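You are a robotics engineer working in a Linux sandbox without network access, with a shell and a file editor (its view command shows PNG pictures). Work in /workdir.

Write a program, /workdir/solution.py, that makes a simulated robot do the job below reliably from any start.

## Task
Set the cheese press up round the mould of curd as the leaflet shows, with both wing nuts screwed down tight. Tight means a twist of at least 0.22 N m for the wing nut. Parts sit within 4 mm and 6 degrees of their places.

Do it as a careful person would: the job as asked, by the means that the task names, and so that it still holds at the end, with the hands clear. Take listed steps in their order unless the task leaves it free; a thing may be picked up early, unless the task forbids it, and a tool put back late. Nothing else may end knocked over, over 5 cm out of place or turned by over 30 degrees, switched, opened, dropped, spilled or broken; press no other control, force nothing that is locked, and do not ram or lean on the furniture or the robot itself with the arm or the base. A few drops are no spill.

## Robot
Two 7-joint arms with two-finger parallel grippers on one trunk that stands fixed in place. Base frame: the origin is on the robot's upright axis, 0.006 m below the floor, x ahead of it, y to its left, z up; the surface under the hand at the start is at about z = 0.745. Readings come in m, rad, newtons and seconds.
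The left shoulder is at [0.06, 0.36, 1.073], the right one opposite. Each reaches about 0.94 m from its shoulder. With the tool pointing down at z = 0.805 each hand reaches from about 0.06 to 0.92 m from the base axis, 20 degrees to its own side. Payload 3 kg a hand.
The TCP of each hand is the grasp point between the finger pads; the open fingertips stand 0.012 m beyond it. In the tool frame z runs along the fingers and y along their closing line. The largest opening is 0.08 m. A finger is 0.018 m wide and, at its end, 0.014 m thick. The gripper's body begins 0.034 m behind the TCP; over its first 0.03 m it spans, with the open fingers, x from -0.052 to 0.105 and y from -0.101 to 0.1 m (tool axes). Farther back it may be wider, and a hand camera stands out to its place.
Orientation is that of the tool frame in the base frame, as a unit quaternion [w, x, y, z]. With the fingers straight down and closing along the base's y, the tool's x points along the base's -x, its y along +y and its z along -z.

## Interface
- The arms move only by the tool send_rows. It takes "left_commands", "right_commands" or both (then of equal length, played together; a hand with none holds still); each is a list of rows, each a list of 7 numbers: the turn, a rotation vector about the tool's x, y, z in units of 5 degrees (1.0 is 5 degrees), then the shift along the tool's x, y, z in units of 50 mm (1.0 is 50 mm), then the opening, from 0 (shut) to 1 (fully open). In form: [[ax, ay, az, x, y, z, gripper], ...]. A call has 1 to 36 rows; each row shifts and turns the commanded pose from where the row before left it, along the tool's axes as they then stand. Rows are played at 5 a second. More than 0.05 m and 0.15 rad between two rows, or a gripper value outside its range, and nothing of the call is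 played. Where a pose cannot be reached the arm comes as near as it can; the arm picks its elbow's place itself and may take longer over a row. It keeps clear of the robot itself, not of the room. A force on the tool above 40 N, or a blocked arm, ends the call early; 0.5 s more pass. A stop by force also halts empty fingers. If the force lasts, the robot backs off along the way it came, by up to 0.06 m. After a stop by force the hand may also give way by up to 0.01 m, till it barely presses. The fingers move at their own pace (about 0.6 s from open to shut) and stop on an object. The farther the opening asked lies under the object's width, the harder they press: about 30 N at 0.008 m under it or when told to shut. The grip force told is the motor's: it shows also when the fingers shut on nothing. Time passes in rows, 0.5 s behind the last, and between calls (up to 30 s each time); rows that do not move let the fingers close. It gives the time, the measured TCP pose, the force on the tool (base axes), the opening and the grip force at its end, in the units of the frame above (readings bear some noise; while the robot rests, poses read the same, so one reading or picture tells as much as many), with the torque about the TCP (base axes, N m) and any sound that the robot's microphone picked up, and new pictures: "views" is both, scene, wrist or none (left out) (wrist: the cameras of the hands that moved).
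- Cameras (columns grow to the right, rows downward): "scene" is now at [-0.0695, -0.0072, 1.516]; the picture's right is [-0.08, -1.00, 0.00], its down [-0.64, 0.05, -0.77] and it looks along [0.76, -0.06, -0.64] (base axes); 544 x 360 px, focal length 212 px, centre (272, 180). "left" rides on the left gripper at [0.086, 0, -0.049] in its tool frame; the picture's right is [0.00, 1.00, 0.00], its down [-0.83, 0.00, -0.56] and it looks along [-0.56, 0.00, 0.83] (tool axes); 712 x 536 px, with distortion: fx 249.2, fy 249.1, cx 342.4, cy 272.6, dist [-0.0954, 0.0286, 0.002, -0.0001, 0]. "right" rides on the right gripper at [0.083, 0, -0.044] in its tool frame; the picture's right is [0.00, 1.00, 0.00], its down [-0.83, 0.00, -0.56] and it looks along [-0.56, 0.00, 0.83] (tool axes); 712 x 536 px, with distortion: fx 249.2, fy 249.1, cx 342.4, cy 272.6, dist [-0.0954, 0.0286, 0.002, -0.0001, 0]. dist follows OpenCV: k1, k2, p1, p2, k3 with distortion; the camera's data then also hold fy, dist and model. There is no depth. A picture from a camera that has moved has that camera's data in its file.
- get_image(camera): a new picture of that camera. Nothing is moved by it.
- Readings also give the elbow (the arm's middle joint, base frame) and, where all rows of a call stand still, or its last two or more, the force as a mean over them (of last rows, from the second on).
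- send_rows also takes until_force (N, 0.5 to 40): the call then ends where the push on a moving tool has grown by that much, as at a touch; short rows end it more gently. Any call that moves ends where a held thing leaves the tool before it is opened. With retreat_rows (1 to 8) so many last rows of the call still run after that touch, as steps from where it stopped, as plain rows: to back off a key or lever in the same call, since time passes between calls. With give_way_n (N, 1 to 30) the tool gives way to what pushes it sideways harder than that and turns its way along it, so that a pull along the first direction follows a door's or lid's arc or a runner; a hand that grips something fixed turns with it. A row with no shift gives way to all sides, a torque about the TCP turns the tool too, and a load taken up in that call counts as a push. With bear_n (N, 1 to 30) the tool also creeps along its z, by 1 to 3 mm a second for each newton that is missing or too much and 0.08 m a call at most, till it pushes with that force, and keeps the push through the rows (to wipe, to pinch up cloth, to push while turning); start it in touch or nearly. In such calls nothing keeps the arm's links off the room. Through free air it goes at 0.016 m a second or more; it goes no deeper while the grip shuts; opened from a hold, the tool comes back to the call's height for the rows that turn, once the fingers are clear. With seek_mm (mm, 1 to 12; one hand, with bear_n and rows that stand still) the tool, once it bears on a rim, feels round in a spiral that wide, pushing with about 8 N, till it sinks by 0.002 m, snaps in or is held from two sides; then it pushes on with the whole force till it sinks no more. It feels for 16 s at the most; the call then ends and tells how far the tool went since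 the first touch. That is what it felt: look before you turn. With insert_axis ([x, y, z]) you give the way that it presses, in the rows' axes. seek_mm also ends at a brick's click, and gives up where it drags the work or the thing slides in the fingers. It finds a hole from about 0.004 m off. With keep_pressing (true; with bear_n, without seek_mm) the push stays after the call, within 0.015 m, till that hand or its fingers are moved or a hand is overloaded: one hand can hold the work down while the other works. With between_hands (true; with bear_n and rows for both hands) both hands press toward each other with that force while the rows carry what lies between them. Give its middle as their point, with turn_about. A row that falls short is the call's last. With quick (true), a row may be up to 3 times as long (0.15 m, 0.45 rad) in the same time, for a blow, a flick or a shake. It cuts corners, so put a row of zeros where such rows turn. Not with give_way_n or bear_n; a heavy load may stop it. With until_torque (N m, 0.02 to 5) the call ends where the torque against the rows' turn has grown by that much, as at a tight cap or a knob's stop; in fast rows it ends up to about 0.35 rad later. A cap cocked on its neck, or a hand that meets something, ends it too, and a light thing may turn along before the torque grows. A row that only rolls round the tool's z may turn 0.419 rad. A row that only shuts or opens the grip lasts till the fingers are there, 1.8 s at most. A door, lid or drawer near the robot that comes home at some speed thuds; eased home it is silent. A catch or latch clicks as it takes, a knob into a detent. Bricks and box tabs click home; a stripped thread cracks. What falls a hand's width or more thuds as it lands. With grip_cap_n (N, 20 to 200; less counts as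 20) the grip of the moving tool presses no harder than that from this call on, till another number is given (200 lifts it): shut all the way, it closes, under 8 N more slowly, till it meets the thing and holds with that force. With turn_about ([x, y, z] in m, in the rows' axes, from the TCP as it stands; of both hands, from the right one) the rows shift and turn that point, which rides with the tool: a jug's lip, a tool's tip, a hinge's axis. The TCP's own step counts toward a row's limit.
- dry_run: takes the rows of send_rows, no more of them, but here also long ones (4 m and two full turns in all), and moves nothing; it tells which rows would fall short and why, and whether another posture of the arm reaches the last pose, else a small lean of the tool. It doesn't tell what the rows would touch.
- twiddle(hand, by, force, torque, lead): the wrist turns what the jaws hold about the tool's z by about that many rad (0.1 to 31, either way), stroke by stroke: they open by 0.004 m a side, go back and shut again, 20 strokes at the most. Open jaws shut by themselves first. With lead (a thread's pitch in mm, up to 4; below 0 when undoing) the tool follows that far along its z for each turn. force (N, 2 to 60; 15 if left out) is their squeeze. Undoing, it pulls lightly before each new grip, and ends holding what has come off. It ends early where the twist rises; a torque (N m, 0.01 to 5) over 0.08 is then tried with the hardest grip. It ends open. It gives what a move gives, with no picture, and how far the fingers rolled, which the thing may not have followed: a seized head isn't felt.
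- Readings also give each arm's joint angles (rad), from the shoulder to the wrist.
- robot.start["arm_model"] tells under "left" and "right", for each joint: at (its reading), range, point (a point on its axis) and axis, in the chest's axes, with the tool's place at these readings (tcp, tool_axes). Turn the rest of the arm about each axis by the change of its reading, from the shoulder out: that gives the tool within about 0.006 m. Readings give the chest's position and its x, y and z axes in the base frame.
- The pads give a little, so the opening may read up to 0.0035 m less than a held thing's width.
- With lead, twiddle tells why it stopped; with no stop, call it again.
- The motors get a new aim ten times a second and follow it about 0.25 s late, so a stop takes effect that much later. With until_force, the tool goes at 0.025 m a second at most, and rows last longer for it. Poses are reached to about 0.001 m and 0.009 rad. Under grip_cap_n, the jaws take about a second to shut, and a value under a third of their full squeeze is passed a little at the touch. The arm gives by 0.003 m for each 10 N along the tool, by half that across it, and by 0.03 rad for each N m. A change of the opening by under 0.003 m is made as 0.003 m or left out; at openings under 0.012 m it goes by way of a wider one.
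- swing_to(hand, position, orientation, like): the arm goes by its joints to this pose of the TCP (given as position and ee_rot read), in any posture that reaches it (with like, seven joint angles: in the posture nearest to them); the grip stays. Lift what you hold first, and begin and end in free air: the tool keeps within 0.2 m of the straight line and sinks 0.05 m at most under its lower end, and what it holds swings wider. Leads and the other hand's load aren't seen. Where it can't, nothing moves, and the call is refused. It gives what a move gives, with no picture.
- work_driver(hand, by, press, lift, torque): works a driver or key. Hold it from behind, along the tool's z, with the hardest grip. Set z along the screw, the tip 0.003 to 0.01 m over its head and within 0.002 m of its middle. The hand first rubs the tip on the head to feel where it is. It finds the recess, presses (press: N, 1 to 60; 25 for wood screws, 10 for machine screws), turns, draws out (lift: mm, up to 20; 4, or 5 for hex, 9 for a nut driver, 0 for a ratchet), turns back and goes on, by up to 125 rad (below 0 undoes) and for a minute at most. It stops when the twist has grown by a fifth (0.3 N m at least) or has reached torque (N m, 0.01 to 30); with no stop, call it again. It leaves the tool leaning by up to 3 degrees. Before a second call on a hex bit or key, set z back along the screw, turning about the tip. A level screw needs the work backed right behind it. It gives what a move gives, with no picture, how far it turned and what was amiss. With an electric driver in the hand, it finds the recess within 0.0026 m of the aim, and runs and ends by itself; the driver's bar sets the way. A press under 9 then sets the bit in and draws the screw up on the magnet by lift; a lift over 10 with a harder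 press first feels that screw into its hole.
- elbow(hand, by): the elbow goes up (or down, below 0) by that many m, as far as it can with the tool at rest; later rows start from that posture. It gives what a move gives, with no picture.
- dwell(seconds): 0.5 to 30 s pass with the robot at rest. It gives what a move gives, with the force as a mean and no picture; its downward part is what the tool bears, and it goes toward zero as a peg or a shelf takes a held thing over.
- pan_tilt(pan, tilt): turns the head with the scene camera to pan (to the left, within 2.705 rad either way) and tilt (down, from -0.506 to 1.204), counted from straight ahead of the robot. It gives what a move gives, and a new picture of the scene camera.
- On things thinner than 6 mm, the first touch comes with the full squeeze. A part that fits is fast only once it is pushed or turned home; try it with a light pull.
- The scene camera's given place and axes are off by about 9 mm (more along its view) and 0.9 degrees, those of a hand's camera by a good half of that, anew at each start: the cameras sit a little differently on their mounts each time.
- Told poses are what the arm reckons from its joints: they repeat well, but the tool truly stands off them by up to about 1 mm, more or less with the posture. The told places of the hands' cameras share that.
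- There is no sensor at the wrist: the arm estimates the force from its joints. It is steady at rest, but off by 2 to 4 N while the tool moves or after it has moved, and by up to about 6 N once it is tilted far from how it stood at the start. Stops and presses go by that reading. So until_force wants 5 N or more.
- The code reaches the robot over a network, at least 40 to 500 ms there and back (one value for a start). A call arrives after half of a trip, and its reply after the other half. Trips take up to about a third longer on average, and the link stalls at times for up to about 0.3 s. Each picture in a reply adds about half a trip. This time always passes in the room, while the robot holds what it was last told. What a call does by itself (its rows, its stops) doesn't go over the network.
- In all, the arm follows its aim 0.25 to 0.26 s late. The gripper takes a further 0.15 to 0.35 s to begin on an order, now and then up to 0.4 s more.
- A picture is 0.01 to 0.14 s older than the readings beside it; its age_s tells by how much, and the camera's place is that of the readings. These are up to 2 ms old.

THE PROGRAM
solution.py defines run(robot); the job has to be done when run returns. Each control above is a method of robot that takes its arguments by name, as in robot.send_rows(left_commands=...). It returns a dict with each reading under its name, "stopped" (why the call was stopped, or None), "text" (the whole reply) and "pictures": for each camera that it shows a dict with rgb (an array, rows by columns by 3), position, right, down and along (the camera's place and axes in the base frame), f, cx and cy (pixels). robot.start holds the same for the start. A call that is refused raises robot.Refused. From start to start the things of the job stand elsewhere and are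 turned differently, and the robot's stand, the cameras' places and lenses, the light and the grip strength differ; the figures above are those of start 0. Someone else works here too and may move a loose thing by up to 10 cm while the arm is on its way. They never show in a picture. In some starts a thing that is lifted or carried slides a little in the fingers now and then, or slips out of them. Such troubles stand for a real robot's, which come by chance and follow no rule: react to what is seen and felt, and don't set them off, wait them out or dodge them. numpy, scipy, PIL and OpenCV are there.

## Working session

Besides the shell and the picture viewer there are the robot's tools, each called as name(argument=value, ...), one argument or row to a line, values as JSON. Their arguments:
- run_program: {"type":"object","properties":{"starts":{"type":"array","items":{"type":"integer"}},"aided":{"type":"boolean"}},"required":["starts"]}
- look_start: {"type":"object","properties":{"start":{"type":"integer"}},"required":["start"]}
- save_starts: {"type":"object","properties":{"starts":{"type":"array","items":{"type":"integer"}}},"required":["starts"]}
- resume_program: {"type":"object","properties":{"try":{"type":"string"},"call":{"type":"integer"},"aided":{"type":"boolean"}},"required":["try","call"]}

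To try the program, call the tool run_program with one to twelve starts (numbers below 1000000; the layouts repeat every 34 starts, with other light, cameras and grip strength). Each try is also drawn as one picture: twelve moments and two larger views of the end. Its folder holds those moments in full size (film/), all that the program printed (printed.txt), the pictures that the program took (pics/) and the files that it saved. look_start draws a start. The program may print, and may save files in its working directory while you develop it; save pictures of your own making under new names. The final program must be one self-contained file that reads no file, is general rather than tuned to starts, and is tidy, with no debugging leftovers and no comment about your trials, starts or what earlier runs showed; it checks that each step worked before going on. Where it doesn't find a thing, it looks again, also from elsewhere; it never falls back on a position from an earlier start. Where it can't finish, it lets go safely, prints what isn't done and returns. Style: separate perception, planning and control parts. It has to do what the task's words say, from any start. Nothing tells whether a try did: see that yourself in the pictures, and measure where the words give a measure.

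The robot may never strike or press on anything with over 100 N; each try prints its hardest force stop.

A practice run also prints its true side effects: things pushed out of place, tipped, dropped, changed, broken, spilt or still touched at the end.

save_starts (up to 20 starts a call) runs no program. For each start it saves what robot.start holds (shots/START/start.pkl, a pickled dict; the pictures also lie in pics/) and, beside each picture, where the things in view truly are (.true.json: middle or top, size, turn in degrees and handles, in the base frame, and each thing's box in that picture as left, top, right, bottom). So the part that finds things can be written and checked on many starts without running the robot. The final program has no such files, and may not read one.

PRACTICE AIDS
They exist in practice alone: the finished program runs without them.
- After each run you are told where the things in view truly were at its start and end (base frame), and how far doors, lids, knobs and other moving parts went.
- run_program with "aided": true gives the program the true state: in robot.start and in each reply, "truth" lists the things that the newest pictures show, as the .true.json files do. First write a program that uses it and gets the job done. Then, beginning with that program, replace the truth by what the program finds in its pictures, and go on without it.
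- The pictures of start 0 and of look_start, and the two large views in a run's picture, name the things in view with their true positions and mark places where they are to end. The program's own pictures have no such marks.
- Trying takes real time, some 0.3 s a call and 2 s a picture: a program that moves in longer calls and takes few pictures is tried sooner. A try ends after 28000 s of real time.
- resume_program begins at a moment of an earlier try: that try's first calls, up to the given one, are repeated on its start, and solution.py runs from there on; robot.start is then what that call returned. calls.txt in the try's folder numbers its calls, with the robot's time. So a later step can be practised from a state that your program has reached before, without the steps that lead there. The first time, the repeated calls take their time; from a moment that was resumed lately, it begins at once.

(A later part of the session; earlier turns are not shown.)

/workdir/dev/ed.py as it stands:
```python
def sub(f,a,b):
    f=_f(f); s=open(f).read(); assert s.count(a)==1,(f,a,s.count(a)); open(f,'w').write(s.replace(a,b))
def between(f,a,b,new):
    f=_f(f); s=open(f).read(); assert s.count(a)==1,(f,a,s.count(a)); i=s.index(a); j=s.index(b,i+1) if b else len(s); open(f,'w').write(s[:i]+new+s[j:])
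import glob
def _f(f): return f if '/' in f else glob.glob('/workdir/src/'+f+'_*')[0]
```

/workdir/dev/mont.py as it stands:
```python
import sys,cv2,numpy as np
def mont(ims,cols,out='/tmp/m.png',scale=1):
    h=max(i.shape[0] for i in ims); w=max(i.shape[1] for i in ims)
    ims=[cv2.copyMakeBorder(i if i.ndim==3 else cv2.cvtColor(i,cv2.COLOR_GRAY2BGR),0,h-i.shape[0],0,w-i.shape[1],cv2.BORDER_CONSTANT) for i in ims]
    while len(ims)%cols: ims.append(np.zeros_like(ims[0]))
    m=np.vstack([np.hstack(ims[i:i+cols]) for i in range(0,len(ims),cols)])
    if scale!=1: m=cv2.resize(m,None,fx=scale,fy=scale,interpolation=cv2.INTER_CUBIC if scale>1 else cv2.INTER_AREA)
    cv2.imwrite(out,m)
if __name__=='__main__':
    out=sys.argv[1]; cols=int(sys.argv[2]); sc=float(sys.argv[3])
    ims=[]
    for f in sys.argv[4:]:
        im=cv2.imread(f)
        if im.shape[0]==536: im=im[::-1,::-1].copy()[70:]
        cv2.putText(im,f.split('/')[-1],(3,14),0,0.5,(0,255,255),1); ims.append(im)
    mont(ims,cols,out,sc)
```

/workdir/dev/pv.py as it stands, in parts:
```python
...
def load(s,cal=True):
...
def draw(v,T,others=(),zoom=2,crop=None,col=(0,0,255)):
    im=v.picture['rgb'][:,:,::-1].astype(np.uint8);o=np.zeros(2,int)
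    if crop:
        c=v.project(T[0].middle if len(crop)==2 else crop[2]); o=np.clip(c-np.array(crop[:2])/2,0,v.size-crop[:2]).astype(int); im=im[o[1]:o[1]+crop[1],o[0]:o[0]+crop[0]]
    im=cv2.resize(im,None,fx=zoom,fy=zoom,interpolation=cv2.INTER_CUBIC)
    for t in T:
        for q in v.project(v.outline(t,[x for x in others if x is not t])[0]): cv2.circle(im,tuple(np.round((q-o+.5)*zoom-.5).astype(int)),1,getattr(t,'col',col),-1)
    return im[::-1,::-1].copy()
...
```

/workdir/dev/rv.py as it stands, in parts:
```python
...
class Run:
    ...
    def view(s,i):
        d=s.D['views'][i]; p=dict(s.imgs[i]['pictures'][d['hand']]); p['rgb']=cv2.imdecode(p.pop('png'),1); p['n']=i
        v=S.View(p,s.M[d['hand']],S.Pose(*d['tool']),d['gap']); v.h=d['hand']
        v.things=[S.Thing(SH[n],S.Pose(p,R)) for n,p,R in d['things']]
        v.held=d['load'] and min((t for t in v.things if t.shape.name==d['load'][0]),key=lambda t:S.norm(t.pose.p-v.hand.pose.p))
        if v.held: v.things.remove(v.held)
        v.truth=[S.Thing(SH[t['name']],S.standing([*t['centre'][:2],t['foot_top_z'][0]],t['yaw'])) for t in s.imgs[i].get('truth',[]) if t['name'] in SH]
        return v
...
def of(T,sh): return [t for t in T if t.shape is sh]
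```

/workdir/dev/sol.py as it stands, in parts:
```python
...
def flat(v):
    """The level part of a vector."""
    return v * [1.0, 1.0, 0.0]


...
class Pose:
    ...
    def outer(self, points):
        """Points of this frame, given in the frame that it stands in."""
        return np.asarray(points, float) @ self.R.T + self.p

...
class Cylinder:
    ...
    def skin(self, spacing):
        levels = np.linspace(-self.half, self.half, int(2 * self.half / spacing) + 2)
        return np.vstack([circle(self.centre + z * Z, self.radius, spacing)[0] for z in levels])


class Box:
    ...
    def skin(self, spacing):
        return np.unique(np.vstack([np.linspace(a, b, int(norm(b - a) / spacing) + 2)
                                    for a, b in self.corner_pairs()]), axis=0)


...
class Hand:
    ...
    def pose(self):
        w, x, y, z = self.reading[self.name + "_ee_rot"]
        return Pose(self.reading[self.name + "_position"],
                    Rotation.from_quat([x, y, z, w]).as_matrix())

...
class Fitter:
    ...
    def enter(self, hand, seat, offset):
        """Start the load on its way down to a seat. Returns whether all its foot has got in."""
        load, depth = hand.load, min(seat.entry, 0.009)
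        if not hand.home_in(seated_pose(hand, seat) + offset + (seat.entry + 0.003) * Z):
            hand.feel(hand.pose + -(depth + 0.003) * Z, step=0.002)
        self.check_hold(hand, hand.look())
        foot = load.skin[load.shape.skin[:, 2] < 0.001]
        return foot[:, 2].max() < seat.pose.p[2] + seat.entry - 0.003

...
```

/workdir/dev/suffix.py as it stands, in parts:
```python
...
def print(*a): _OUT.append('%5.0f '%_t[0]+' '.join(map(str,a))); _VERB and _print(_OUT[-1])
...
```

```bash
cd /workdir && W=220 dev/lg 016_start0 | tail -30; cat dev/lg; cat dev/build.py; cat dev/rv.py
```

```text
  102   shut 0.0027 29.6
  102   hold [15] (-0.2 0.0 0.0) 0.0° ev 0.95>0.96  T (-0.1 0.1 -0.4) 
  109   hold [16] (-0.1 0.0 0.3) 0.0° ev 0.82>0.86  T (0.5 0.3 0.2) 
  111   hold [17] (-0.0 0.0 0.2) -0.1° ev 0.85>0.88  T (1.1 -0.2 0.5) 
  111   measure press base [16, 17] (-0.3 0.5 0.0) 0.6° ev 1.17  T (-0.5 0.9 0.7) yaw 0.9
  116   homed (-0.3 -0.5 0.1) [ 0.17 -0.33 -0.  ]
  118   hold [18] (-0.0 0.0 0.3) -0.0° ev 0.86>0.90  T (0.5 -0.1 0.3) 
  118 do(step)
    ~~~~~~~^^^^^^
  File "solution.py", line 1801, in do
    self.install(step)
    ~~~~~~~~~~~~^^^^^^
  File "solution.py", line 1871, in f
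    r=o(*a,**k)
  File "solution.py", line 1724, in install
    self.insert(hand, step)
    ~~~~~~~~~~~^^^^^^^^^^^^
  File "solution.py", line 1708, in insert
    if self.enter(hand, seat, offset) and self.lower(hand, seat):
       ~~~~~~~~~~^^^^^^^^^^^^^^^^^^^^
  File "solution.py", line 1871, in f
    r=o(*a,**k)
  File "solution.py", line 1684, in enter
    return foot[:, 2].max() < seat.pose.p[2] + seat.entry - 0.003
           ~~~~~~~~~~~~~~^^
    return umr_maximum(a, axis, None, out, keepdims, initial, where)
ValueError: zero-size array to reduction operation maximum which has no identity

  118 real 171 s, cpu 33 s
#!/bin/bash
d=$(ls -d /workdir/runs/*$1 | tail -1); shift
sed 's/TRUEERR/T/;s/yaw -\?0.0 tilt 0//;s/ tilt 0//;s/(0.0 0.0 0.0) -\?0.0°/=/' $d/log.txt | awk -v a=${1:-0} -v b=${2:-99999} '$1>=a && $1<=b || $1!~/^[0-9]+$/' | cut -c1-${W:-190}
import glob,os,sys,pickle
def source(): return ''.join(open(f).read() for f in sorted(glob.glob('/workdir/src/*.py')))
def put(p,s):
    if not os.path.exists(p) or open(p).read()!=s: open(p+str(os.getpid()),'w').write(s); os.rename(p+str(os.getpid()),p)
put('/workdir/dev/sol.py',source()); put('/workdir/dev/sold.py',source()+open('/workdir/dev/suffix.py').read())
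if __name__=='__main__':
    s=open('/workdir/dev/sol.py' if 'final' in sys.argv else '/workdir/dev/sold.py').read()
    if 'resume' in sys.argv:
        n=int(sys.argv[3]); s+='_BASECALL=%d\n_RESUME=%r\n'%(n,pickle.dumps(pickle.load(open(f'/workdir/runs/{sys.argv[2]}/states.pkl','rb'))['states'][n]))
    put('/workdir/solution.py',s)
"R=Run('013_start2'); v=R.view(i) (v.things, v.held, v.truth); offline access to a try's pictures"
import build, sol as S, numpy as np, pickle, glob, cv2, sys, time
from mont import mont
from pv import draw
np.set_printoptions(precision=2,suppress=True,linewidth=200)
SH={s.name:s for s in [*vars(S).values(),*S.STANDS.values()] if isinstance(s,S.Shape)}; SH['cheese press base']=S.BASE
class Run:
    def __init__(s,r):
        s.dir=sorted(glob.glob(f'/workdir/runs/*{r}'))[-1]; s.L=pickle.load(open(s.dir+'/log.pkl','rb')); s.D=pickle.load(open(s.dir+'/states.pkl','rb'))
        s.imgs=[r for n,k,r in s.L if n=='get_image']; s.M={h:S.Mount(S.Pose(*m)) for h,m in s.D['mounts'].items()}; s.n=len(s.D['views'])
        for h,m in s.M.items(): m.grey=s.D['greys'][h] if 'greys' in s.D else S.commonest_tint([v for v in map(s.view,range(10)) if v.h==h])
    def view(s,i):
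        d=s.D['views'][i]; p=dict(s.imgs[i]['pictures'][d['hand']]); p['rgb']=cv2.imdecode(p.pop('png'),1); p['n']=i
        v=S.View(p,s.M[d['hand']],S.Pose(*d['tool']),d['gap']); v.h=d['hand']
        v.things=[S.Thing(SH[n],S.Pose(p,R)) for n,p,R in d['things']]
        v.held=d['load'] and min((t for t in v.things if t.shape.name==d['load'][0]),key=lambda t:S.norm(t.pose.p-v.hand.pose.p))
        if v.held: v.things.remove(v.held)
        v.truth=[S.Thing(SH[t['name']],S.standing([*t['centre'][:2],t['foot_top_z'][0]],t['yaw'])) for t in s.imgs[i].get('truth',[]) if t['name'] in SH]
        return v
    def scene(s,i):
        sc=S.Scene(.74); sc.things=s.view(i).things; sc.table=sc.base.pose.p[2]; st=list(s.D['states'].values()); sc.bounds=st[0]['bounds'] if st else None; return sc
def of(T,sh): return [t for t in T if t.shape is sh]
```

```bash
cd /workdir/dev && python - <<'E'
from ed import *
sub('f',"""        foot = load.skin[load.shape.skin[:, 2] < 0.001]
""","""        foot = load.pose.outer(flat(load.shape.skin))
""")
E
python build.py; python -m pyflakes sol.py 2>/dev/null; ls
```

```text
armchk.py
ba0.py
ba1.py
build.py
cal.pkl
cam.py
cams.pkl
col.py
corr0l.npy
corr0r.npy
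cov.py
dims.py
ds.py
ed.py
fing.py
holdtest.py
leaflets.pkl
lg
lib0.py
mont.py
mounts.pkl
plantest.py
pv.py
rel.py
replay.py
rodtest.py
rv.py
sol.py
sold.py
suffix.py
t1.py
t2.py
t3.py
t4.py
t5.py
tints.pkl
tints.py
tools_truth.py
top.py
tscene.py
vload.py
```

run_program(
  starts=[0,2,4],
  aided=true,
)

```text
start 0: the program ran to its end; ended at 1765 s after 785 calls; force stops 0; side effects: cp nut2 is still touched; picture: runs/017_start0/film.png
truly, at the start (base frame, m): cheese press base middle [0.721, -0.097, 0.868], turned -105.0 degrees; whey tray middle [0.658, 0.146, 0.758], turned -108.0 degrees; cheese mould middle [0.833, 0.143, 0.786], turned -64.0 degrees; follower disc middle [0.778, 0.309, 0.761], turned -109.0 degrees; pusher block middle [0.666, 0.287, 0.775], turned -117.0 degrees; pressure bar middle [0.851, -0.09, 0.754], turned -95.0 degrees; gauge pin middle [0.745, -0.446, 0.794], turned -95.0 degrees; press spring middle [0.756, -0.306, 0.773], turned -95.0 degrees; press spring middle [0.751, -0.376, 0.773], turned -95.0 degrees; top bar middle [0.848, -0.396, 0.753], turned -95.0 degrees; steel washer middle [0.687, -0.3, 0.765], turned -95.0 degrees; steel washer middle [0.681, -0.37, 0.765], turned -95.0 degrees; wing nut middle [0.622, -0.295, 0.764], turned -95.0 degrees; wing nut middle [0.616, -0.365, 0.764], turned -95.0 degrees; fittings board middle [0.686, -0.366, 0.762], turned -95.0 degrees
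truly, at the end (base frame, m): cheese press base middle [0.723, -0.096, 0.868], turned -112.0 degrees; whey tray middle [0.723, -0.095, 0.788], turned -130.0 degrees; cheese mould middle [0.723, -0.095, 0.82], turned -103.0 degrees; follower disc middle [0.722, -0.094, 0.846], turned -26.0 degrees; pusher block middle [0.723, -0.094, 0.87], turned -169.0 degrees; pressure bar middle [0.722, -0.097, 0.909], turned 68.0 degrees; gauge pin middle [0.745, -0.446, 0.794], turned -95.0 degrees; press spring middle [0.691, -0.176, 0.938], turned -82.0 degrees; press spring middle [0.758, -0.014, 0.937], turned -66.0 degrees; top bar middle [0.723, -0.095, 0.965], turned -112.0 degrees; steel washer middle [0.757, -0.014, 0.975], turned -23.0 degrees; wing nut middle [0.69, -0.178, 0.987], turned 137.0 degrees; wing nut middle [0.757, -0.015, 0.987], turned -65.0 degrees; leaflet middle [1.009, -0.212, 0.878], turned -99.0 degrees; fittings board middle [0.686, -0.366, 0.762], turned -95.0 degrees

start 2: the program ran to its end; ended at 1331 s after 582 calls; force stops 3, the hardest at 48 N; side effects: cp nut1 is still touched; picture: runs/017_start2/film.png
truly, at the start (base frame, m): cheese press base middle [0.673, -0.006, 0.864], turned -88.0 degrees; whey tray middle [0.701, 0.244, 0.753], turned -75.0 degrees; cheese mould middle [0.863, 0.201, 0.781], turned -77.0 degrees; follower disc middle [0.786, 0.396, 0.757], turned -117.0 degrees; pusher block middle [0.565, 0.34, 0.771], turned -55.0 degrees; pressure bar middle [0.829, -0.02, 0.75], turned -88.0 degrees; gauge pin middle [0.779, -0.337, 0.79], turned -85.0 degrees; press spring middle [0.766, -0.198, 0.769], turned -85.0 degrees; press spring middle [0.773, -0.268, 0.769], turned -85.0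 degrees; top bar middle [0.878, -0.269, 0.749], turned -79.0 degrees; steel washer middle [0.697, -0.204, 0.76], turned -85.0 degrees; steel washer middle [0.703, -0.274, 0.76], turned -85.0 degrees; wing nut middle [0.632, -0.21, 0.76], turned -85.0 degrees; wing nut middle [0.638, -0.28, 0.76], turned -85.0 degrees; fittings board middle [0.708, -0.268, 0.758], turned -85.0 degrees
truly, at the end (base frame, m): cheese press base middle [0.634, -0.003, 0.864], turned -118.0 degrees; whey tray middle [0.635, -0.004, 0.784], turned -148.0 degrees; cheese mould middle [0.634, -0.004, 0.816], turned -58.0 degrees; follower disc middle [0.634, -0.004, 0.841], turned -160.0 degrees; pusher block middle [0.634, -0.003, 0.865], turned -83.0 degrees; pressure bar middle [0.634, -0.003, 0.904], turned -118.0 degrees; gauge pin middle [0.779, -0.337, 0.79], turned -85.0 degrees; press spring middle [0.595, -0.08, 0.933], turned -100.0 degrees; press spring middle [0.675, 0.075, 0.933], turned -97.0 degrees; top bar middle [0.635, -0.003, 0.961], turned -118.0 degrees; steel washer middle [0.594, -0.081, 0.97], turned -146.0 degrees; steel washer middle [0.675, 0.076, 0.97], turned -43.0 degrees; wing nut middle [0.593, -0.081, 0.983], turned -175.0 degrees; wing nut middle [0.675, 0.075, 0.983], turned -145.0 degrees; fittings board middle [0.708, -0.268, 0.758], turned -85.0 degrees

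start 4: the program ran to its end; ended at 715 s after 374 calls; force stops 0; side effects: none; picture: runs/017_start4/film.png
truly, at the start (base frame, m): cheese press base middle [0.672, 0.032, 0.866], turned -87.0 degrees; whey tray middle [0.645, 0.25, 0.756], turned -85.0 degrees; cheese mould middle [0.798, 0.256, 0.784], turned -108.0 degrees; follower disc middle [0.827, 0.38, 0.759], turned -86.0 degrees; pusher block middle [0.713, 0.387, 0.773], turned -86.0 degrees; pressure bar middle [0.833, 0.072, 0.752], turned -97.0 degrees; gauge pin middle [0.743, -0.359, 0.792], turned -97.0 degrees; press spring middle [0.759, -0.22, 0.771], turned -97.0 degrees; press spring middle [0.751, -0.29, 0.771], turned -97.0 degrees; top bar middle [0.861, -0.189, 0.751], turned -72.0 degrees; steel washer middle [0.69, -0.212, 0.763], turned -97.0 degrees; steel washer middle [0.682, -0.282, 0.763], turned -97.0 degrees; wing nut middle [0.625, -0.204, 0.762], turned -97.0 degrees; wing nut middle [0.617, -0.274, 0.762], turned -97.0 degrees; fittings board middle [0.687, -0.277, 0.76], turned -97.0 degrees
truly, at the end (base frame, m): cheese press base middle [0.672, 0.032, 0.866], turned -87.0 degrees; whey tray middle [0.672, 0.032, 0.786], turned -109.0 degrees; cheese mould middle [0.671, 0.032, 0.818], turned -54.0 degrees; follower disc middle [0.671, 0.033, 0.844], turned -97.0 degrees; pusher block middle [0.672, 0.033, 0.868], turned -83.0 degrees; pressure bar middle [0.672, 0.032, 0.907], turned -87.0 degrees; gauge pin middle [0.743, -0.359, 0.792], turned -97.0 degrees; press spring middle [0.677, -0.056, 0.936], turned -79.0 degrees; press spring middle [0.667, 0.12, 0.936], turned 2.0 degrees; top bar middle [0.807, -0.271, 0.757],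 turned -81.0 degrees; steel washer middle [0.69, -0.212, 0.763], turned -97.0 degrees; steel washer middle [0.682, -0.282, 0.763], turned -97.0 degrees; wing nut middle [0.625, -0.204, 0.762], turned -97.0 degrees; wing nut middle [0.617, -0.274, 0.762], turned -97.0 degrees; fittings board middle [0.687, -0.277, 0.76], turned -97.0 degrees; leaflet middle [1.056, -0.059, 0.876], turned -94.0 degrees
```

```bash
cd /workdir && W=330 dev/lg 017_start0 | grep -v 'homed\|hold \[' | awk '/== install wing nut/{f=1} f' | head -120
```

```text
  680 == install wing nut -0.088 call 366
  680  take R (0.0, 0.0) lean 0 cost 0.2 twist 86
  686   measure wing nut [100] (0.5 1.0 0.0) -0.1° ev 0.98  T (0.8 0.3 0.8) yaw 0.9
  688   measure wing nut [101] (-0.4 -0.4 0.0) -0.3° ev 0.95  T (0.4 -0.1 0.8) yaw 0.6
  695   shut 0.0162 30.3
  707   measure press base [103, 104] (0.8 -0.1 0.0) -0.3° ev 1.15  T (0.4 0.6 0.8) yaw 0.3
  713   entered False (0.0 0.6 -2.9) lean 0.7
  721   touch (-0.1 0.3 4.1) [-1.0, 1.9, 0.9]
  721   entered False (-0.1 0.3 -3.0) lean 0.4
  727   measure press base [109, 110] (-0.2 0.3 0.0) -0.0° ev 1.16  T (0.2 0.8 0.8) yaw 0.3
  734   touch (0.5 -0.3 5.2) [1.6, 0.4, 2.9]
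  734   entered False (0.7 -0.8 -3.0) lean 0.1
  741   touch (0.3 -0.5 4.1) [1.3, 0.0, 1.7]
  741   entered False (1.3 0.1 -3.0) lean 0.3
  748   measure press base [115, 116] (-0.1 -0.1 0.0) -0.0° ev 1.15  T (0.1 0.7 0.8) yaw 0.3
  754   touch (-0.3 -0.4 3.9) [1.2, -1.0, 0.6]
  754   entered False (-1.3 -0.5 -2.9) lean 0.1
  762   touch (-0.1 0.4 3.7) [1.5, -1.3, 1.1]
  762   entered False (0.8 -0.5 -3.0) lean 0.1
  769   measure press base [121, 122] (0.1 -0.0 0.0) -0.0° ev 1.14  T (0.1 0.7 0.8) yaw 0.2
  776   touch (-0.3 -0.3 4.5) [2.3, -0.3, 2.4]
  776   entered False (0.2 1.5 -2.9) lean 0.5
  783   entered True (-0.4 -0.9 -3.1) lean 0.3
  792   lowered False (-0.2 -0.2 3.7)
  794 SETBACK the wing nut won't go home
  805   touch (0.5 -0.3 6.6) [0.4, -0.3, 2.2]
  827   relocate wing nut True (3.2 -2.3 0.0) 0°  T (-0.3 0.4 0.8) yaw 0.2 tilt 0
  827 == install wing nut -0.088 call 473
  827  take R (0.0, 0.0) lean 0 cost 0.2 twist 85
  837   measure wing nut [133] (0.6 0.5 0.0) 0.3° ev 0.96  T (0.1 -0.4 0.8) yaw 0.7
  839   measure wing nut [134] (-0.0 0.1 0.0) 0.1° ev 1.01  T (0.1 -0.3 0.8) yaw 0.8
  846   shut 0.0162 29.6
  859   measure press base [136, 137] (0.3 0.1 0.0) 0.1° ev 1.14  T (0.4 0.8 0.8) yaw 0.3
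  865   touch (0.1 -0.6 4.3) [-0.8, -1.5, 0.7]
  865   entered False (0.0 0.6 -2.3) lean 0.2
  872   touch (0.1 -0.3 3.9) [-0.5, 0.5, 0.2]
  872   entered False (0.3 1.4 -2.4) lean 0.2
  878   measure press base [142, 143] (-0.2 0.1 0.0) -0.1° ev 1.15  T (0.2 1.0 0.8) yaw 0.3
  884   touch (0.1 0.2 3.8) [0.8, -0.2, 1.9]
  884   entered False (0.2 -1.2 -2.5) lean 0.6
  892   touch (0.2 0.4 4.4) [0.3, -0.7, 2.4]
  892   entered False (1.3 1.1 -2.7) lean 0.2
  898   measure press base [148, 149] (0.0 -0.1 0.0) 0.1° ev 1.15  T (0.2 0.9 0.8) yaw 0.3
  904   touch (0.1 0.2 4.9) [1.5, -2.6, 1.5]
  904   entered False (-0.9 -0.4 -2.6) lean 0.3
  911   entered False (0.5 -0.0 -2.6) lean 0.5
  918   measure press base [154, 155] (0.1 -0.1 0.0) 0.0° ev 1.15  T (0.4 0.7 0.8) yaw 0.3
  924   touch (-0.2 0.0 5.2) [1.5, 0.2, 2.1]
  924   entered False (-1.5 1.1 -2.6) lean 0.1
  931   touch (-0.2 0.2 4.9) [1.0, 0.9, 1.7]
  931   entered False (-1.4 -0.8 -2.6) lean 0.1
  934 SETBACK the wing nut won't go home
  945   touch (-0.2 0.4 7.1) [1.3, 1.0, 1.5]
  962   relocate wing nut True (-4.7 -0.6 0.0) 0°  T (0.2 -0.2 0.8) yaw -0.1 tilt 0
  962 == install wing nut -0.088 call 567
  962  take R (0.0, 0.0) lean -10 cost 0.9 twist -30
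  978   measure wing nut [163] (0.6 -0.5 0.0) 0.2° ev 0.99  T (0.3 -0.1 0.8) yaw 0.4
  980   measure wing nut [164] (-1.7 0.4 0.0) 0.4° ev 1.05  T (-1.4 0.3 0.8) yaw 0.8
  987   shut 0.0162 30.2
 1000   measure press base [166, 167] (0.2 -0.4 0.0) -0.0° ev 1.18  T (0.5 0.3 0.8) yaw 0.3
 1007   touch (-0.5 0.1 -0.3) [1.1, -0.9, 0.6]
 1007   entered True (-0.4 0.7 -7.4) lean 0.2
 1008   lowered True (-0.4 0.7 -0.4)
 1011   measure wing nut [169] (0.2 -1.1 0.0) -0.1° ev 0.93  T (0.7 0.0 0.8) yaw 0.2
 1011 == install wing nut 0.088 call 595
 1011  take R (0.0, 0.0) lean 0 cost 0.2 twist -0
 1018   measure wing nut [170] (0.1 0.2 0.0) -0.3° ev 0.93  T (0.3 -0.0 0.8) yaw -0.5
 1020   measure wing nut [171] (-0.7 0.2 0.0) 0.8° ev 0.94  T (-0.4 0.1 0.8) yaw 0.3
 1027   shut 0.0162 29.8
 1040   measure press base [173, 174] (-0.9 0.1 0.0) 0.2° ev 1.09  T (-0.4 0.4 0.8) yaw 0.5
 1046   entered True (-0.3 -0.5 -6.8) lean 0.1
 1047   lowered True (-0.3 -0.5 0.2)
 1051   measure wing nut [176] (0.1 0.2 0.0) 0.5° ev 1.01  T (-0.2 -0.0 0.8) yaw 0.3
 1051 == tighten wing nut 0.088 call 622
 1054   measure wing nut [177] (1.2 -0.1 0.0) -0.8° ev 0.94  T (0.7 0.1 0.8) yaw -0.4
 1055   measure wing nut [178] (-0.3 0.1 0.0) 0.6° ev 1.08  T (0.5 0.1 0.8) yaw 0.3
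 1063   shut 0.0162 30.2
 1063   nut -0.088 height 7.8  T (0.4 -0.3 1.6) yaw 0.1 bar tilt [0]
 1135    # twiddle ['fingers rolled: 15.708', 'strokes: 6']
 1138   measure wing nut [179] (-1.0 -0.1 0.0) 0.1° ev 0.95  T (-0.9 -0.6 0.6) yaw 0.3
 1146   measure wing nut [180] (0.9 0.6 0.0) -0.0° ev 1.13  T (-0.0 -0.0 0.6) yaw 0.3
 1148   measure wing nut [181] (0.4 -0.4 0.0) -0.1° ev 0.93  T (0.4 -0.4 0.6) yaw 0.2
 1155   shut 0.0162 30.0
 1155   nut -0.088 height 4.5  T (-0.1 -0.2 0.3) yaw -0.1 bar tilt [0]
 1215    # twiddle ['fingers rolled: 15.708', 'strokes: 6']
 1217   measure wing nut [182] (-0.8 -0.0 0.0) 0.3° ev 0.95  T (-0.7 -0.5 0.7) yaw 0.3
 1226   measure wing nut [183] (0.1 0.6 0.0) -0.6° ev 1.14  T (-0.6 0.1 0.7) yaw -0.2
 1228   measure wing nut [184] (-0.0 0.1 0.0) 0.4° ev 0.97  T (-0.6 0.2 0.7) yaw 0.2
 1235   shut 0.0162 30.2
 1235   nut -0.088 height 1.9  T (-0.6 0.2 0.7) yaw 0.2 bar tilt [0]
 1271    # twiddle ['fingers rolled: 9.652', 'strokes: 4']
 1274   measure wing nut [185] (-0.2 -0.2 0.0) 0.1° ev 0.84  T (-0.5 -0.3 0.0) yaw 0.1
 1279   measure wing nut [186] (0.1 0.6 0.0) -1.1° ev 1.03  T (0.9 -0.4 0.8) yaw -0.9
 1281   measure wing nut [187] (-0.3 -0.3 0.0) 1.3° ev 1.05  T (0.5 -0.7 0.8) yaw 0.4
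 1288   shut 0.0162 30.1
 1288   nut 0.088 height 6.7  T (0.7 -0.4 0.5) yaw 0.3 bar tilt [0]
 1362    # twiddle ['fingers rolled: 15.708', 'strokes: 6']
 1364   measure wing nut [188] (-0.1 -0.5 0.0) 0.2° ev 0.96  T (0.3 0.1 -0.0) yaw 0.3
 1372   measure wing nut [189] (-0.4 1.1 0.0) 0.5° ev 1.12  T (-0.2 1.2 -0.0) yaw 0.8
 1374   measure wing nut [190] (-0.4 -0.4 0.0) -0.7° ev 1.02  T (-0.5 0.8 -0.0) yaw 0.1
 1381   shut 0.0162 30.5
 1381   nut 0.088 height 4.4  T (0.2 0.8 1.2) yaw 0.4 bar tilt [0]
 1441    # twiddle ['fingers rolled: 15.708', 'strokes: 6']
 1443   measure wing nut [191] (-1.3 0.2 0.0) -0.1° ev 0.92  T (-0.8 0.4 1.4) yaw 0.7
 1451   measure wing nut [192] (1.0 0.3 0.0) -0.6° ev 1.19  T (0.1 0.7 1.4) yaw 0.1
 1453   measure wing nut [193] (0.9 -0.2 0.0) 1.0° ev 0.90  T (1.0 0.5 1.4) yaw 1.0
 1461   shut 0.0162 30.4
 1461   nut 0.088 height 1.5  T (0.1 0.8 0.3) yaw 0.6 bar tilt [0]
 1495    # twiddle ['fingers rolled: 7.749', 'strokes: 4']
 1498   measure wing nut [194] (0.4 0.6 0.0) -13.6° ev 1.01  T (0.5 0.8 -0.2) 
 1501   measure wing nut [195] (0.8 -0.3 0.0) -0.1° ev 1.16  T (1.3 0.5 -0.2) yaw -0.1
 1503   measure wing nut [196] (-0.9 0.4 0.0) -0.3° ev 1.07  T (0.4 0.9 -0.2) yaw -0.4
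 1510   shut 0.0162 30.4
 1510   nut 0.088 height 1.1  T (0.4 0.4 0.9) yaw -0.5 bar tilt [0]
 1543    # twiddle ['fingers rolled: 6.283', 'strokes: 4']
 1545   shut 0.0168 30.1
 1550   twist -0.02 after 11.6° 0.0168 [0.16, -0.29, 0.07]
 1553   measure wing nut [197] (0.3 -0.3 0.0) -12.2° ev 0.92  T (0.1 -0.5 1.3) yaw 0.9
 1559   measure wing nut [198] (0.5 0.4 0.0) 0.2° ev 1.11  T (-0.1 0.1 0.0) yaw 0.3
 1561   measure wing nut [199] (-0.1 -0.0 0.0) -0.7° ev 1.02  T (-0.2 0.1 0.0) yaw -0.4
```

```bash
cd /workdir && W=330 dev/lg 017_start0 1562 | grep -v 'homed\|hold \['; echo;  W=330 dev/lg 017_start2 | grep -v 'homed\|hold \[' | awk '/== install wing nut/{f=1} f' | grep -v 'shut 0.016'
```

```text
 1568   shut 0.0162 30.0
 1568   nut -0.088 height 0.6  T (-0.0 -0.0 0.4) yaw -0.2 bar tilt [0]
 1587    # twiddle ['fingers rolled: 6.283', 'strokes: 3']
 1589   shut 0.0168 30.4
 1595   twist 0.03 after 11.6° 0.0168 [-0.09, -0.24, 0.06]
 1598   measure wing nut [200] (-0.5 0.3 0.0) -34.1° ev 0.82  T (-0.5 -0.2 0.4) 
 1603   measure wing nut [201] (-0.5 0.8 0.0) -0.6° ev 1.13  T (-0.5 -0.7 1.3) yaw 0.3
 1605   measure wing nut [202] (-0.1 -0.2 0.0) -0.1° ev 0.82  T (-0.6 -0.9 1.3) yaw 0.2
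 1612   shut 0.0162 29.0
 1612   nut 0.088 height 0.4  T (-0.4 -0.7 1.2) yaw 0.3 bar tilt [0]
 1646    # twiddle ['fingers rolled: 6.283', 'strokes: 4']
 1648   shut 0.0162 30.0
 1654   twist 0.02 after 12.0° 0.0162 [0.23, -0.31, 0.09]
 1658   measure wing nut [203] (-0.2 -0.5 0.0) 0.3° ev 0.87  T (-0.7 -1.1 0.3) yaw 0.1
 1663   measure wing nut [204] (1.1 1.0 0.0) 0.5° ev 1.05  T (0.6 0.7 0.4) yaw 0.5
 1665   measure wing nut [205] (-0.8 -0.6 0.0) -0.7° ev 0.87  T (-0.3 0.1 0.4) yaw -0.2
 1672   shut 0.0162 29.7
 1672   nut -0.088 height 1.2  T (0.1 -0.6 2.0) yaw -0.6 bar tilt [0]
 1704    # twiddle ['fingers rolled: 3.211', 'strokes: 4', 'stopped: the twist at the wrist rose to the torque asked for']
 1706   shut 0.0172 30.0
 1708    # send_rows ['stopped in row 4 (right hand): the torque grew by the amount asked; the commanded pose is now the measured one']
 1708   twist -0.06 after 0.9° 0.017 [-0.02, -0.07, 0.43]
 1711   measure wing nut [206] (0.2 -2.2 0.0) 36.1° ev 0.83  T (0.6 -2.1 3.1) yaw -0.8
 1716   measure wing nut [207] (-3.8 1.4 0.0) -2.2° ev 1.14  T (0.5 0.3 0.3) yaw -0.2
 1718   measure wing nut [208] (-1.4 -0.5 0.0) 0.3° ev 0.77  T (-1.0 -0.2 0.3) yaw 0.1
 1725   shut 0.0162 29.9
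 1725   nut 0.088 height -0.5  T (0.4 0.3 0.3)  bar tilt [0]
 1741    # twiddle ['fingers rolled: 1.553', 'strokes: 3', 'stopped: the twist at the wrist rose to the torque asked for']
 1742   shut 0.0189 30.1
 1744    # send_rows ['stopped in row 4 (right hand): the torque grew by the amount asked; the commanded pose is now the measured one']
 1744   twist -0.01 after 0.5° 0.0189 [0.08, -0.17, 0.42]
 1747   measure wing nut [209] (-1.3 0.1 0.0) 39.6° ev 0.71  T (0.6 -1.4 0.8) yaw 0.1
 1756   measure wing nut [210] (13.3 -0.1 0.0) 1.8° ev 0.78  T (-0.1 0.9 3.1) yaw 6.0
 1758   measure wing nut [211] (0.8 -2.3 0.0) -6.2° ev 0.77  T (0.7 -1.5 3.1) yaw -0.1
 1765   shut 0.0165 30.3
 1765 Fitter(robot).assemble()
    ~~~~~~~~~~~~~~~~~~~~~~^^
  File "solution.py", line 1811, in assemble
    self.do(step)
    ~~~~~~~^^^^^^
  File "solution.py", line 1799, in do
    self.tighten()
    ~~~~~~~~~~~~^^
  File "solution.py", line 1871, in f
    r=o(*a,**k)
  File "solution.py", line 1766, in tighten
    hand, _ = self.grip_nut(step)
              ~~~~~~~~~~~~~^^^^^^
  File "solution.py", line 1872, in f
    if after: after(r,*a,**k)
              ~~~~~^^^^^^^^^^
  File "solution.py", line 1904, in <lambda>
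    _wrap(Fitter,'grip_nut',None,lambda r,s,st:print('  nut',st.x,'height %.1f'%(1000*r[1]),_tr(NUT,s.scene.seated(st).pose),'bar tilt',[t['tilt'] for t in _TRUTH['now'] if t['name']=='top bar']))
                                                                                                    ^^^^^^^^^^^^^^^^^^^^^^^
AttributeError: 'NoneType' object has no attribute 'pose'

 1765 real 3204 s, cpu 140 s

  535 == install wing nut -0.088 call 338
  535  take R (0.0, 0.0) lean 0 cost 0.1 twist 95
  540   measure wing nut [93] (-0.3 -0.1 0.0) 0.2° ev 0.91  T (0.1 -0.2 0.2) yaw 0.2
  542   measure wing nut [94] (0.3 -0.5 0.0) 0.0° ev 0.88  T (0.4 -0.6 0.2) yaw 0.3
  560   measure press base [96, 97] (-0.2 0.4 0.0) 0.0° ev 1.13  T (-0.6 -0.1 0.2) yaw 0.2
  566   entered True (0.3 0.4 -7.7) lean 0.2
  567   lowered True (0.3 0.4 -0.7)
  570   measure wing nut [99] (-0.3 -0.8 0.0) -0.2° ev 0.95  T (-0.1 -0.7 1.2) yaw 0.2
  570 == install wing nut 0.088 call 366
  570  take R (0.0, 0.0) lean 0 cost 0.1 twist 95
  576   measure wing nut [100] (-0.5 0.1 0.0) -0.0° ev 0.81  T (-0.2 -0.5 0.2) yaw -0.2
  577   measure wing nut [101] (0.5 -0.4 0.0) 0.3° ev 0.91  T (0.3 -0.9 0.2) yaw 0.2
  593   measure press base [103, 104] (0.4 -0.1 0.0) -0.0° ev 1.04  T (-0.3 -0.2 0.2) yaw 0.2
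  598   touch (-0.3 0.2 9.1) [-0.3, -0.3, 1.0]
  598   entered False (0.0 0.5 1.9) lean 0.4
  604   touch (0.1 -0.3 8.3) [1.2, -1.0, 1.4]
  604   entered False (-0.9 0.6 1.9) lean 0.1
  609   measure press base [109, 110] (-0.1 -0.1 0.0) 0.0° ev 1.08  T (-0.3 -0.2 0.2) yaw 0.2
  614   entered True (0.3 0.2 -4.3) lean 0.2
  615   lowered True (-0.1 1.0 -0.3)
  618   measure wing nut [112] (0.4 -1.1 0.0) -0.2° ev 0.93  T (0.2 -0.3 1.1) yaw 1.0
  618 == tighten wing nut 0.088 call 409
  627   measure wing nut [113] (0.2 0.7 0.0) -0.6° ev 1.16  T (0.4 -0.1 1.2) yaw -0.4
  628   measure wing nut [114] (-0.3 0.7 0.0) -0.2° ev 0.96  T (0.1 0.6 1.2) yaw -0.6
  634   nut -0.088 height 5.7  T (0.2 -0.4 -0.1) yaw -0.5 bar tilt [0]
  707    # twiddle ['fingers rolled: 15.708', 'strokes: 6']
  709   measure wing nut [115] (0.2 -0.1 0.0) -0.6° ev 1.02  T (-0.1 -0.0 -0.4) yaw -1.3
  717   measure wing nut [116] (0.8 -0.2 0.0) 0.9° ev 1.06  T (0.7 -0.2 -0.4) yaw -0.4
  718   measure wing nut [117] (-0.2 0.1 0.0) -0.2° ev 0.99  T (0.5 -0.0 -0.4) yaw -0.6
  725   nut -0.088 height 3.7  T (0.4 -0.1 -0.1) yaw -0.4 bar tilt [0]
  783    # twiddle ['fingers rolled: 15.708', 'strokes: 6']
  785   measure wing nut [118] (1.7 -0.0 0.0) -0.3° ev 0.86  T (0.9 -0.9 1.6) yaw 0.2
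  792   measure wing nut [119] (-0.8 0.3 0.0) 0.2° ev 1.12  T (0.1 -0.6 1.6) yaw 0.4
  794   measure wing nut [120] (-1.0 -0.6 0.0) -0.9° ev 0.93  T (-0.9 -1.2 1.6) yaw -0.6
  800   nut -0.088 height 0.8  T (0.4 -1.0 0.0) yaw 0.1 bar tilt [0]
  803   measure wing nut [121] (-0.5 0.9 0.0) -0.2° ev 0.96  T (-0.0 -0.9 0.0) 
  810   measure wing nut [122] (-0.8 0.9 0.0) -0.4° ev 1.00  T (-0.5 -0.3 1.1) yaw -0.4
  812   measure wing nut [123] (0.4 -0.5 0.0) 0.2° ev 0.90  T (-0.2 -0.9 1.1) yaw -0.2
  818   nut 0.088 height 6.0  T (-0.3 -0.2 0.2) yaw -0.3 bar tilt [0]
  889    # twiddle ['fingers rolled: 15.708', 'strokes: 6']
  891   measure wing nut [124] (-0.9 -0.2 0.0) 0.1° ev 0.86  T (0.3 -0.7 -0.8) yaw -0.4
  899   measure wing nut [125] (-0.1 -0.2 0.0) -0.1° ev 1.09  T (0.2 -0.9 -0.8) yaw -0.4
  900   measure wing nut [126] (0.0 0.1 0.0) 0.4° ev 0.90  T (0.2 -0.8 -0.8) 
  906   nut 0.088 height 2.9  T (0.2 -0.8 -0.8) yaw -0.2 bar tilt [0]
  965    # twiddle ['fingers rolled: 14.8', 'strokes: 6']
  967   measure wing nut [127] (0.5 0.6 0.0) 0.8° ev 0.78  T (0.2 0.6 -0.4) yaw 0.6
  970   measure wing nut [128] (-0.1 -0.1 0.0) -1.1° ev 0.89  T (0.1 0.5 -0.4) yaw -0.5
  971   measure wing nut [129] (-0.3 -0.1 0.0) 0.2° ev 0.85  T (-0.2 0.5 -0.4) yaw -0.3
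  978   nut 0.088 height 0.6  T (-0.2 0.4 -0.2) yaw -0.4 bar tilt [0]
 1010    # twiddle ['fingers rolled: 6.283', 'strokes: 4']
 1018   twist 0.02 after 11.6° 0.0163 [0.49, 0.05, -0.09]
 1020   measure wing nut [130] (0.5 0.3 0.0) -0.5° ev 0.85  T (0.1 0.2 -1.2) yaw 0.4
 1029   measure wing nut [131] (0.1 -0.7 0.0) -0.1° ev 1.10  T (0.0 -0.5 0.0) yaw -0.2
 1031   measure wing nut [132] (0.3 0.4 0.0) -0.5° ev 0.98  T (0.3 -0.1 0.0) yaw -0.7
 1037   nut -0.088 height 2.1  T (-0.4 -0.2 1.3) yaw -0.4 bar tilt [0]
 1056    # twiddle ['fingers rolled: 6.283', 'strokes: 3']
 1062   twist -0.01 after 11.7° 0.0169 [-0.02, -0.1, 0.08]
 1065   measure wing nut [133] (-0.1 0.1 0.0) -34.7° ev 0.83  T (0.5 -0.4 1.2) 
 1076   measure wing nut [134] (0.4 0.5 0.0) -0.5° ev 0.93  T (0.5 0.7 -1.2) yaw -0.1
 1078   measure wing nut [135] (-0.3 -0.4 0.0) 0.3° ev 0.86  T (0.2 0.3 -1.2) yaw 0.2
 1084   nut 0.088 height -0.9  T (0.6 0.7 -1.7) yaw 0.1 bar tilt [0]
 1117    # twiddle ['fingers rolled: 6.283', 'strokes: 4']
 1119   shut 0.0172 24.2
 1126   twist 0.08 after 12.1° 0.0172 [0.09, -0.17, -0.03]
 1129   measure wing nut [136] (0.2 0.3 0.0) -18.5° ev 0.83  T (0.5 0.5 -1.5) yaw -0.8
 1138   measure wing nut [137] (0.2 -0.0 0.0) 0.5° ev 0.97  T (0.7 -0.4 1.2) yaw 0.5
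 1140   measure wing nut [138] (-0.6 0.0 0.0) -0.5° ev 0.90  T (0.1 -0.4 1.2) 
 1146   nut -0.088 height 0.2  T (0.6 -0.8 0.4)  bar tilt [0]
 1165    # twiddle ['fingers rolled: 6.283', 'strokes: 3']
 1172   twist 0.14 after 11.6° 0.0169 [-0.05, 0.08, 0.19]
 1175   measure wing nut [139] (-0.2 1.0 0.0) -34.2° ev 0.85  T (-0.1 0.7 -0.8) yaw 0.3
 1188   measure wing nut [140] (-1.7 -0.5 0.0) 0.4° ev 1.03  T (-1.1 -0.1 -1.5) yaw -0.3
 1190   measure wing nut [141] (-0.5 -0.3 0.0) 0.6° ev 0.79  T (-1.6 -0.3 -1.5) yaw 0.3
 1196   nut 0.088 height -0.7  T (-0.8 -0.1 -0.5)  bar tilt [0]
 1220    # twiddle ['fingers rolled: 6.283', 'strokes: 3']
 1221   shut 0.0172 23.6
 1227   twist -0.09 after 11.7° 0.0169 [0.42, -0.23, -0.23]
 1229   measure wing nut [142] (0.7 0.0 0.0) 34.8° ev 0.70  T (1.0 0.0 -0.9) yaw 0.4
 1238   measure wing nut [143] (0.1 -1.1 0.0) -0.2° ev 1.08  T (0.0 -0.4 -0.8) yaw 0.1
 1240   measure wing nut [144] (0.3 -0.8 0.0) -0.7° ev 0.99  T (0.3 -1.2 -0.8) yaw -0.6
 1246   nut -0.088 height 0.4  T (0.3 -0.1 0.6) yaw -0.6 bar tilt [0]
 1302    # twiddle ['fingers rolled: 6.283', 'strokes: 7']
 1304   shut 0.0172 23.9
 1309   twist -0.05 after 11.8° 0.0169 [0.04, -0.23, 0.02]
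 1312   measure wing nut [145] (0.8 1.4 0.0) -12.8° ev 0.80  T (0.8 0.4 1.8) yaw 0.5
 1321 SETBACK the wing nut is not where it was expected
 1326    # send_rows ['stops so far: 1, the hardest at 48 N', 'stopped in row 3 (right hand): the force on the tool passed its limit at 48 N (the readings are from after the stop); the commanded pose is now the measured one']
 1326 SETBACK the right arm was stopped in row 3 (right hand): the force on the tool passed its limit at 48 N (the readings are from after the stop); the commanded pose is now the measured one
 1327    # send_rows ['stops so far: 1, the hardest at 48 N']
 1328    # send_rows ['stops so far: 2, the hardest at 48 N', 'stopped in row 4 (right hand): the force on the tool passed its limit at 48 N (the readings are from after the stop); the commanded pose is now the measured one']
 1328 SETBACK the right arm was stopped in row 4 (right hand): the force on the tool passed its limit at 48 N (the readings are from after the stop); the commanded pose is now the measured one
 1329    # send_rows ['stops so far: 2, the hardest at 48 N']
 1331    # send_rows ['stops so far: 3, the hardest at 48 N', 'stopped in row 4 (right hand): the force on the tool passed its limit at 48 N (the readings are from after the stop); the commanded pose is now the measured one']
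 1331 SETBACK the right arm was stopped in row 4 (right hand): the force on the tool passed its limit at 48 N (the readings are from after the stop); the commanded pose is now the measured one
 1331 real 2592 s, cpu 92 s
```

View /workdir/runs/017_start0/film.png

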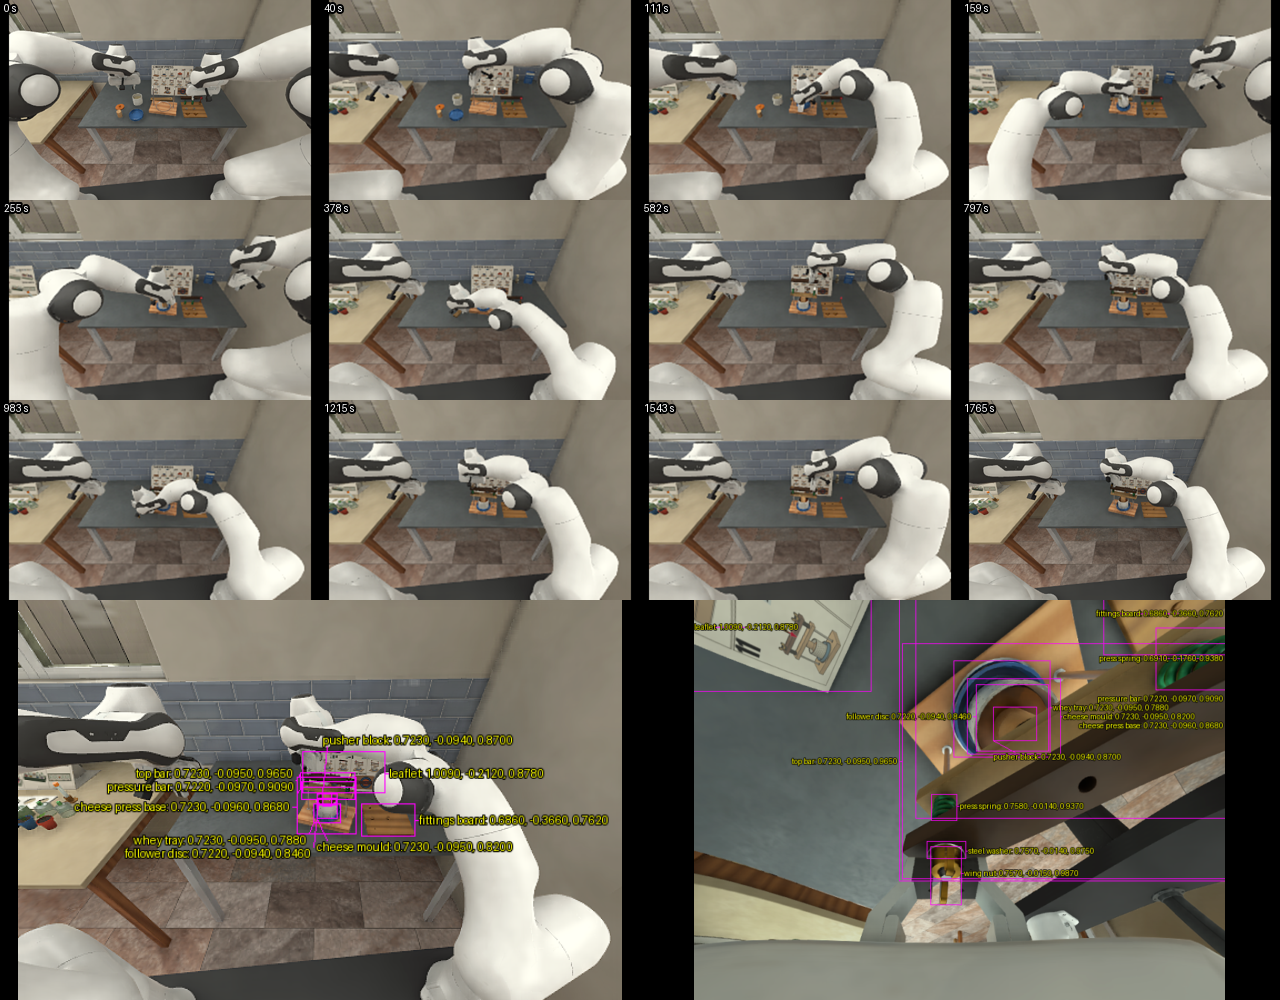

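```bash
cd /workdir/dev && W=200 ./lg 017_start0 590 680 | grep -v 'homed' ; python - <<'E'
from rv import *
R=Run('017_start0')
ims=[]
for i in (92,99,103,105,107,136,166,168,169):
    v=R.view(i); b=of(v.things,S.BASE)[0]; p=b.pose.outer((-0.088,0,0.24))
    ims.append(draw(v,[],[],4,crop=(110,110,p)))
    print(i,[(t['name'],round(1000*(t['centre'][2]-0.745)),t['tilt']) for t in R.imgs[i]['truth'] if t['name'] in('steel washer','wing nut','top bar')])
mont(ims,3)
E
```

```text
  594   hold [84] (-0.3 0.2 -0.3) -0.1° ev 0.84>0.89  T (0.5 -0.2 0.9) yaw 0.5
  594   entered True (-0.5 0.2 -8.7) lean 0.3
  597   lowered True (-0.9 -0.2 0.6)
  600   measure top bar [85] (0.4 1.1 0.0) 0.0° ev 0.91  T (0.4 0.5 0.6) yaw 0.5
  600 == install steel washer -0.088 call 311
  600  take R (0.0, 0.0) lean 0 cost 0.6 twist -0
  608   measure steel washer [86] (0.2 -0.4 0.0) 0.0° ev 1.09  T (0.3 -0.9 0.8) 
  610   measure steel washer [87] (-0.1 0.4 0.0) 0.0° ev 1.13  T (0.2 -0.5 0.8) 
  617   shut 0.0216 29.9
  617   hold [88] (0.0 -0.0 -0.0) -0.0° ev 0.97>0.97  T (0.2 0.0 0.9) 
  628   hold [89] (-0.0 -0.0 -0.6) 0.0° ev 0.75>1.00  T (0.4 -0.2 0.1) 
  630   hold [90] (0.0 -0.0 0.1) 0.0° ev 1.00>1.00  T (0.4 0.2 1.2) 
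  630   measure press base [89, 90] (0.4 -0.2 0.0) -0.2° ev 1.19  T (0.3 0.3 0.8) yaw 0.3
  636   hold [91] (-0.0 0.0 -0.3) 0.0° ev 0.81>0.85  T (-0.1 0.3 1.1) 
  636   entered True (0.2 0.0 -8.8) lean 0.3
  638   lowered True (0.4 0.3 6.3)
  641   measure steel washer [92] (0.2 0.1 0.0) -0.0° ev 1.04  T (0.3 -0.2 0.8) 
  641 == install steel washer 0.088 call 339
  641  take R (0.0, 0.0) lean 0 cost 0.6 twist 45
  648   measure steel washer [93] (0.4 -0.2 0.0) -0.0° ev 1.14  T (-0.3 -0.9 0.8) 
  650   measure steel washer [94] (-0.1 0.6 0.0) -0.0° ev 1.11  T (-0.3 -0.3 0.8) 
  657   shut 0.0216 30.1
  657   hold [95] (-0.7 0.0 0.0) 0.0° ev 1.04>1.08  T (0.7 0.5 0.6) 
  666   hold [96] (-0.0 -0.0 -0.3) 0.0° ev 1.06>1.11  T (0.5 0.6 0.9) 
  668   hold [97] (-0.0 -0.0 -0.2) 0.0° ev 1.07>1.10  T (0.2 1.3 0.2) 
  668   measure press base [96, 97] (-0.7 0.3 0.0) 0.4° ev 1.06  T (-0.4 0.7 0.8) yaw 0.7
  675   hold [98] (0.0 -0.0 0.3) 0.0° ev 0.79>0.85  T (0.5 0.5 0.3) 
  675   entered True (0.6 0.2 -9.6) lean 0.1
  676   lowered True (0.2 0.4 6.5)
  680   measure steel washer [99] (-0.0 -1.2 0.0) 0.0° ev 1.00  T (0.0 -0.6 0.9) 
  680 == install wing nut -0.088 call 366
  680  take R (0.0, 0.0) lean 0 cost 0.2 twist 86
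    ~~~~~~~~~~~~~~~~~~~~~~^^
  File "solution.py", line 1811, in assemble
    self.do(step)
    ~~~~~~~^^^^^^
  File "solution.py", line 1799, in do
    self.tighten()
    ~~~~~~~~~~~~^^
  File "solution.py", line 1871, in f
    r=o(*a,**k)
  File "solution.py", line 1766, in tighten
    hand, _ = self.grip_nut(step)
              ~~~~~~~~~~~~~^^^^^^
  File "solution.py", line 1872, in f
    if after: after(r,*a,**k)
              ~~~~~^^^^^^^^^^
  File "solution.py", line 1904, in <lambda>
    _wrap(Fitter,'grip_nut',None,lambda r,s,st:print('  nut',st.x,'height %.1f'%(1000*r[1]),_tr(NUT,s.scene.seated(st).pose),'bar tilt',[t['tilt'] for t in _TRUTH['now'] if t['name']=='top bar']))
                                                                                                    ^^^^^^^^^^^^^^^^^^^^^^^
AttributeError: 'NoneType' object has no attribute 'pose'

92 [('top bar', 221, 0), ('steel washer', 231, 0)]
99 [('top bar', 221, 0), ('steel washer', 231, 0), ('steel washer', 231, 0), ('wing nut', 19, 0), ('wing nut', 19, 0)]
103 [('top bar', 221, 0), ('steel washer', 231, 0), ('wing nut', 290, 0)]
105 [('top bar', 221, 0), ('steel washer', 231, 0), ('wing nut', 258, 3)]
107 [('top bar', 221, 0), ('steel washer', 231, 0), ('wing nut', 258, 3)]
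136 [('top bar', 221, 0), ('steel washer', 231, 0), ('wing nut', 290, 0), ('wing nut', 11, 0)]
166 [('top bar', 221, 0), ('steel washer', 231, 0), ('wing nut', 11, 0), ('wing nut', 291, 0)]
168 [('top bar', 221, 0), ('steel washer', 231, 0), ('wing nut', 11, 0), ('wing nut', 250, 0)]
169 [('top bar', 221, 0), ('steel washer', 231, 0), ('wing nut', 11, 0), ('wing nut', 250, 0)]
```

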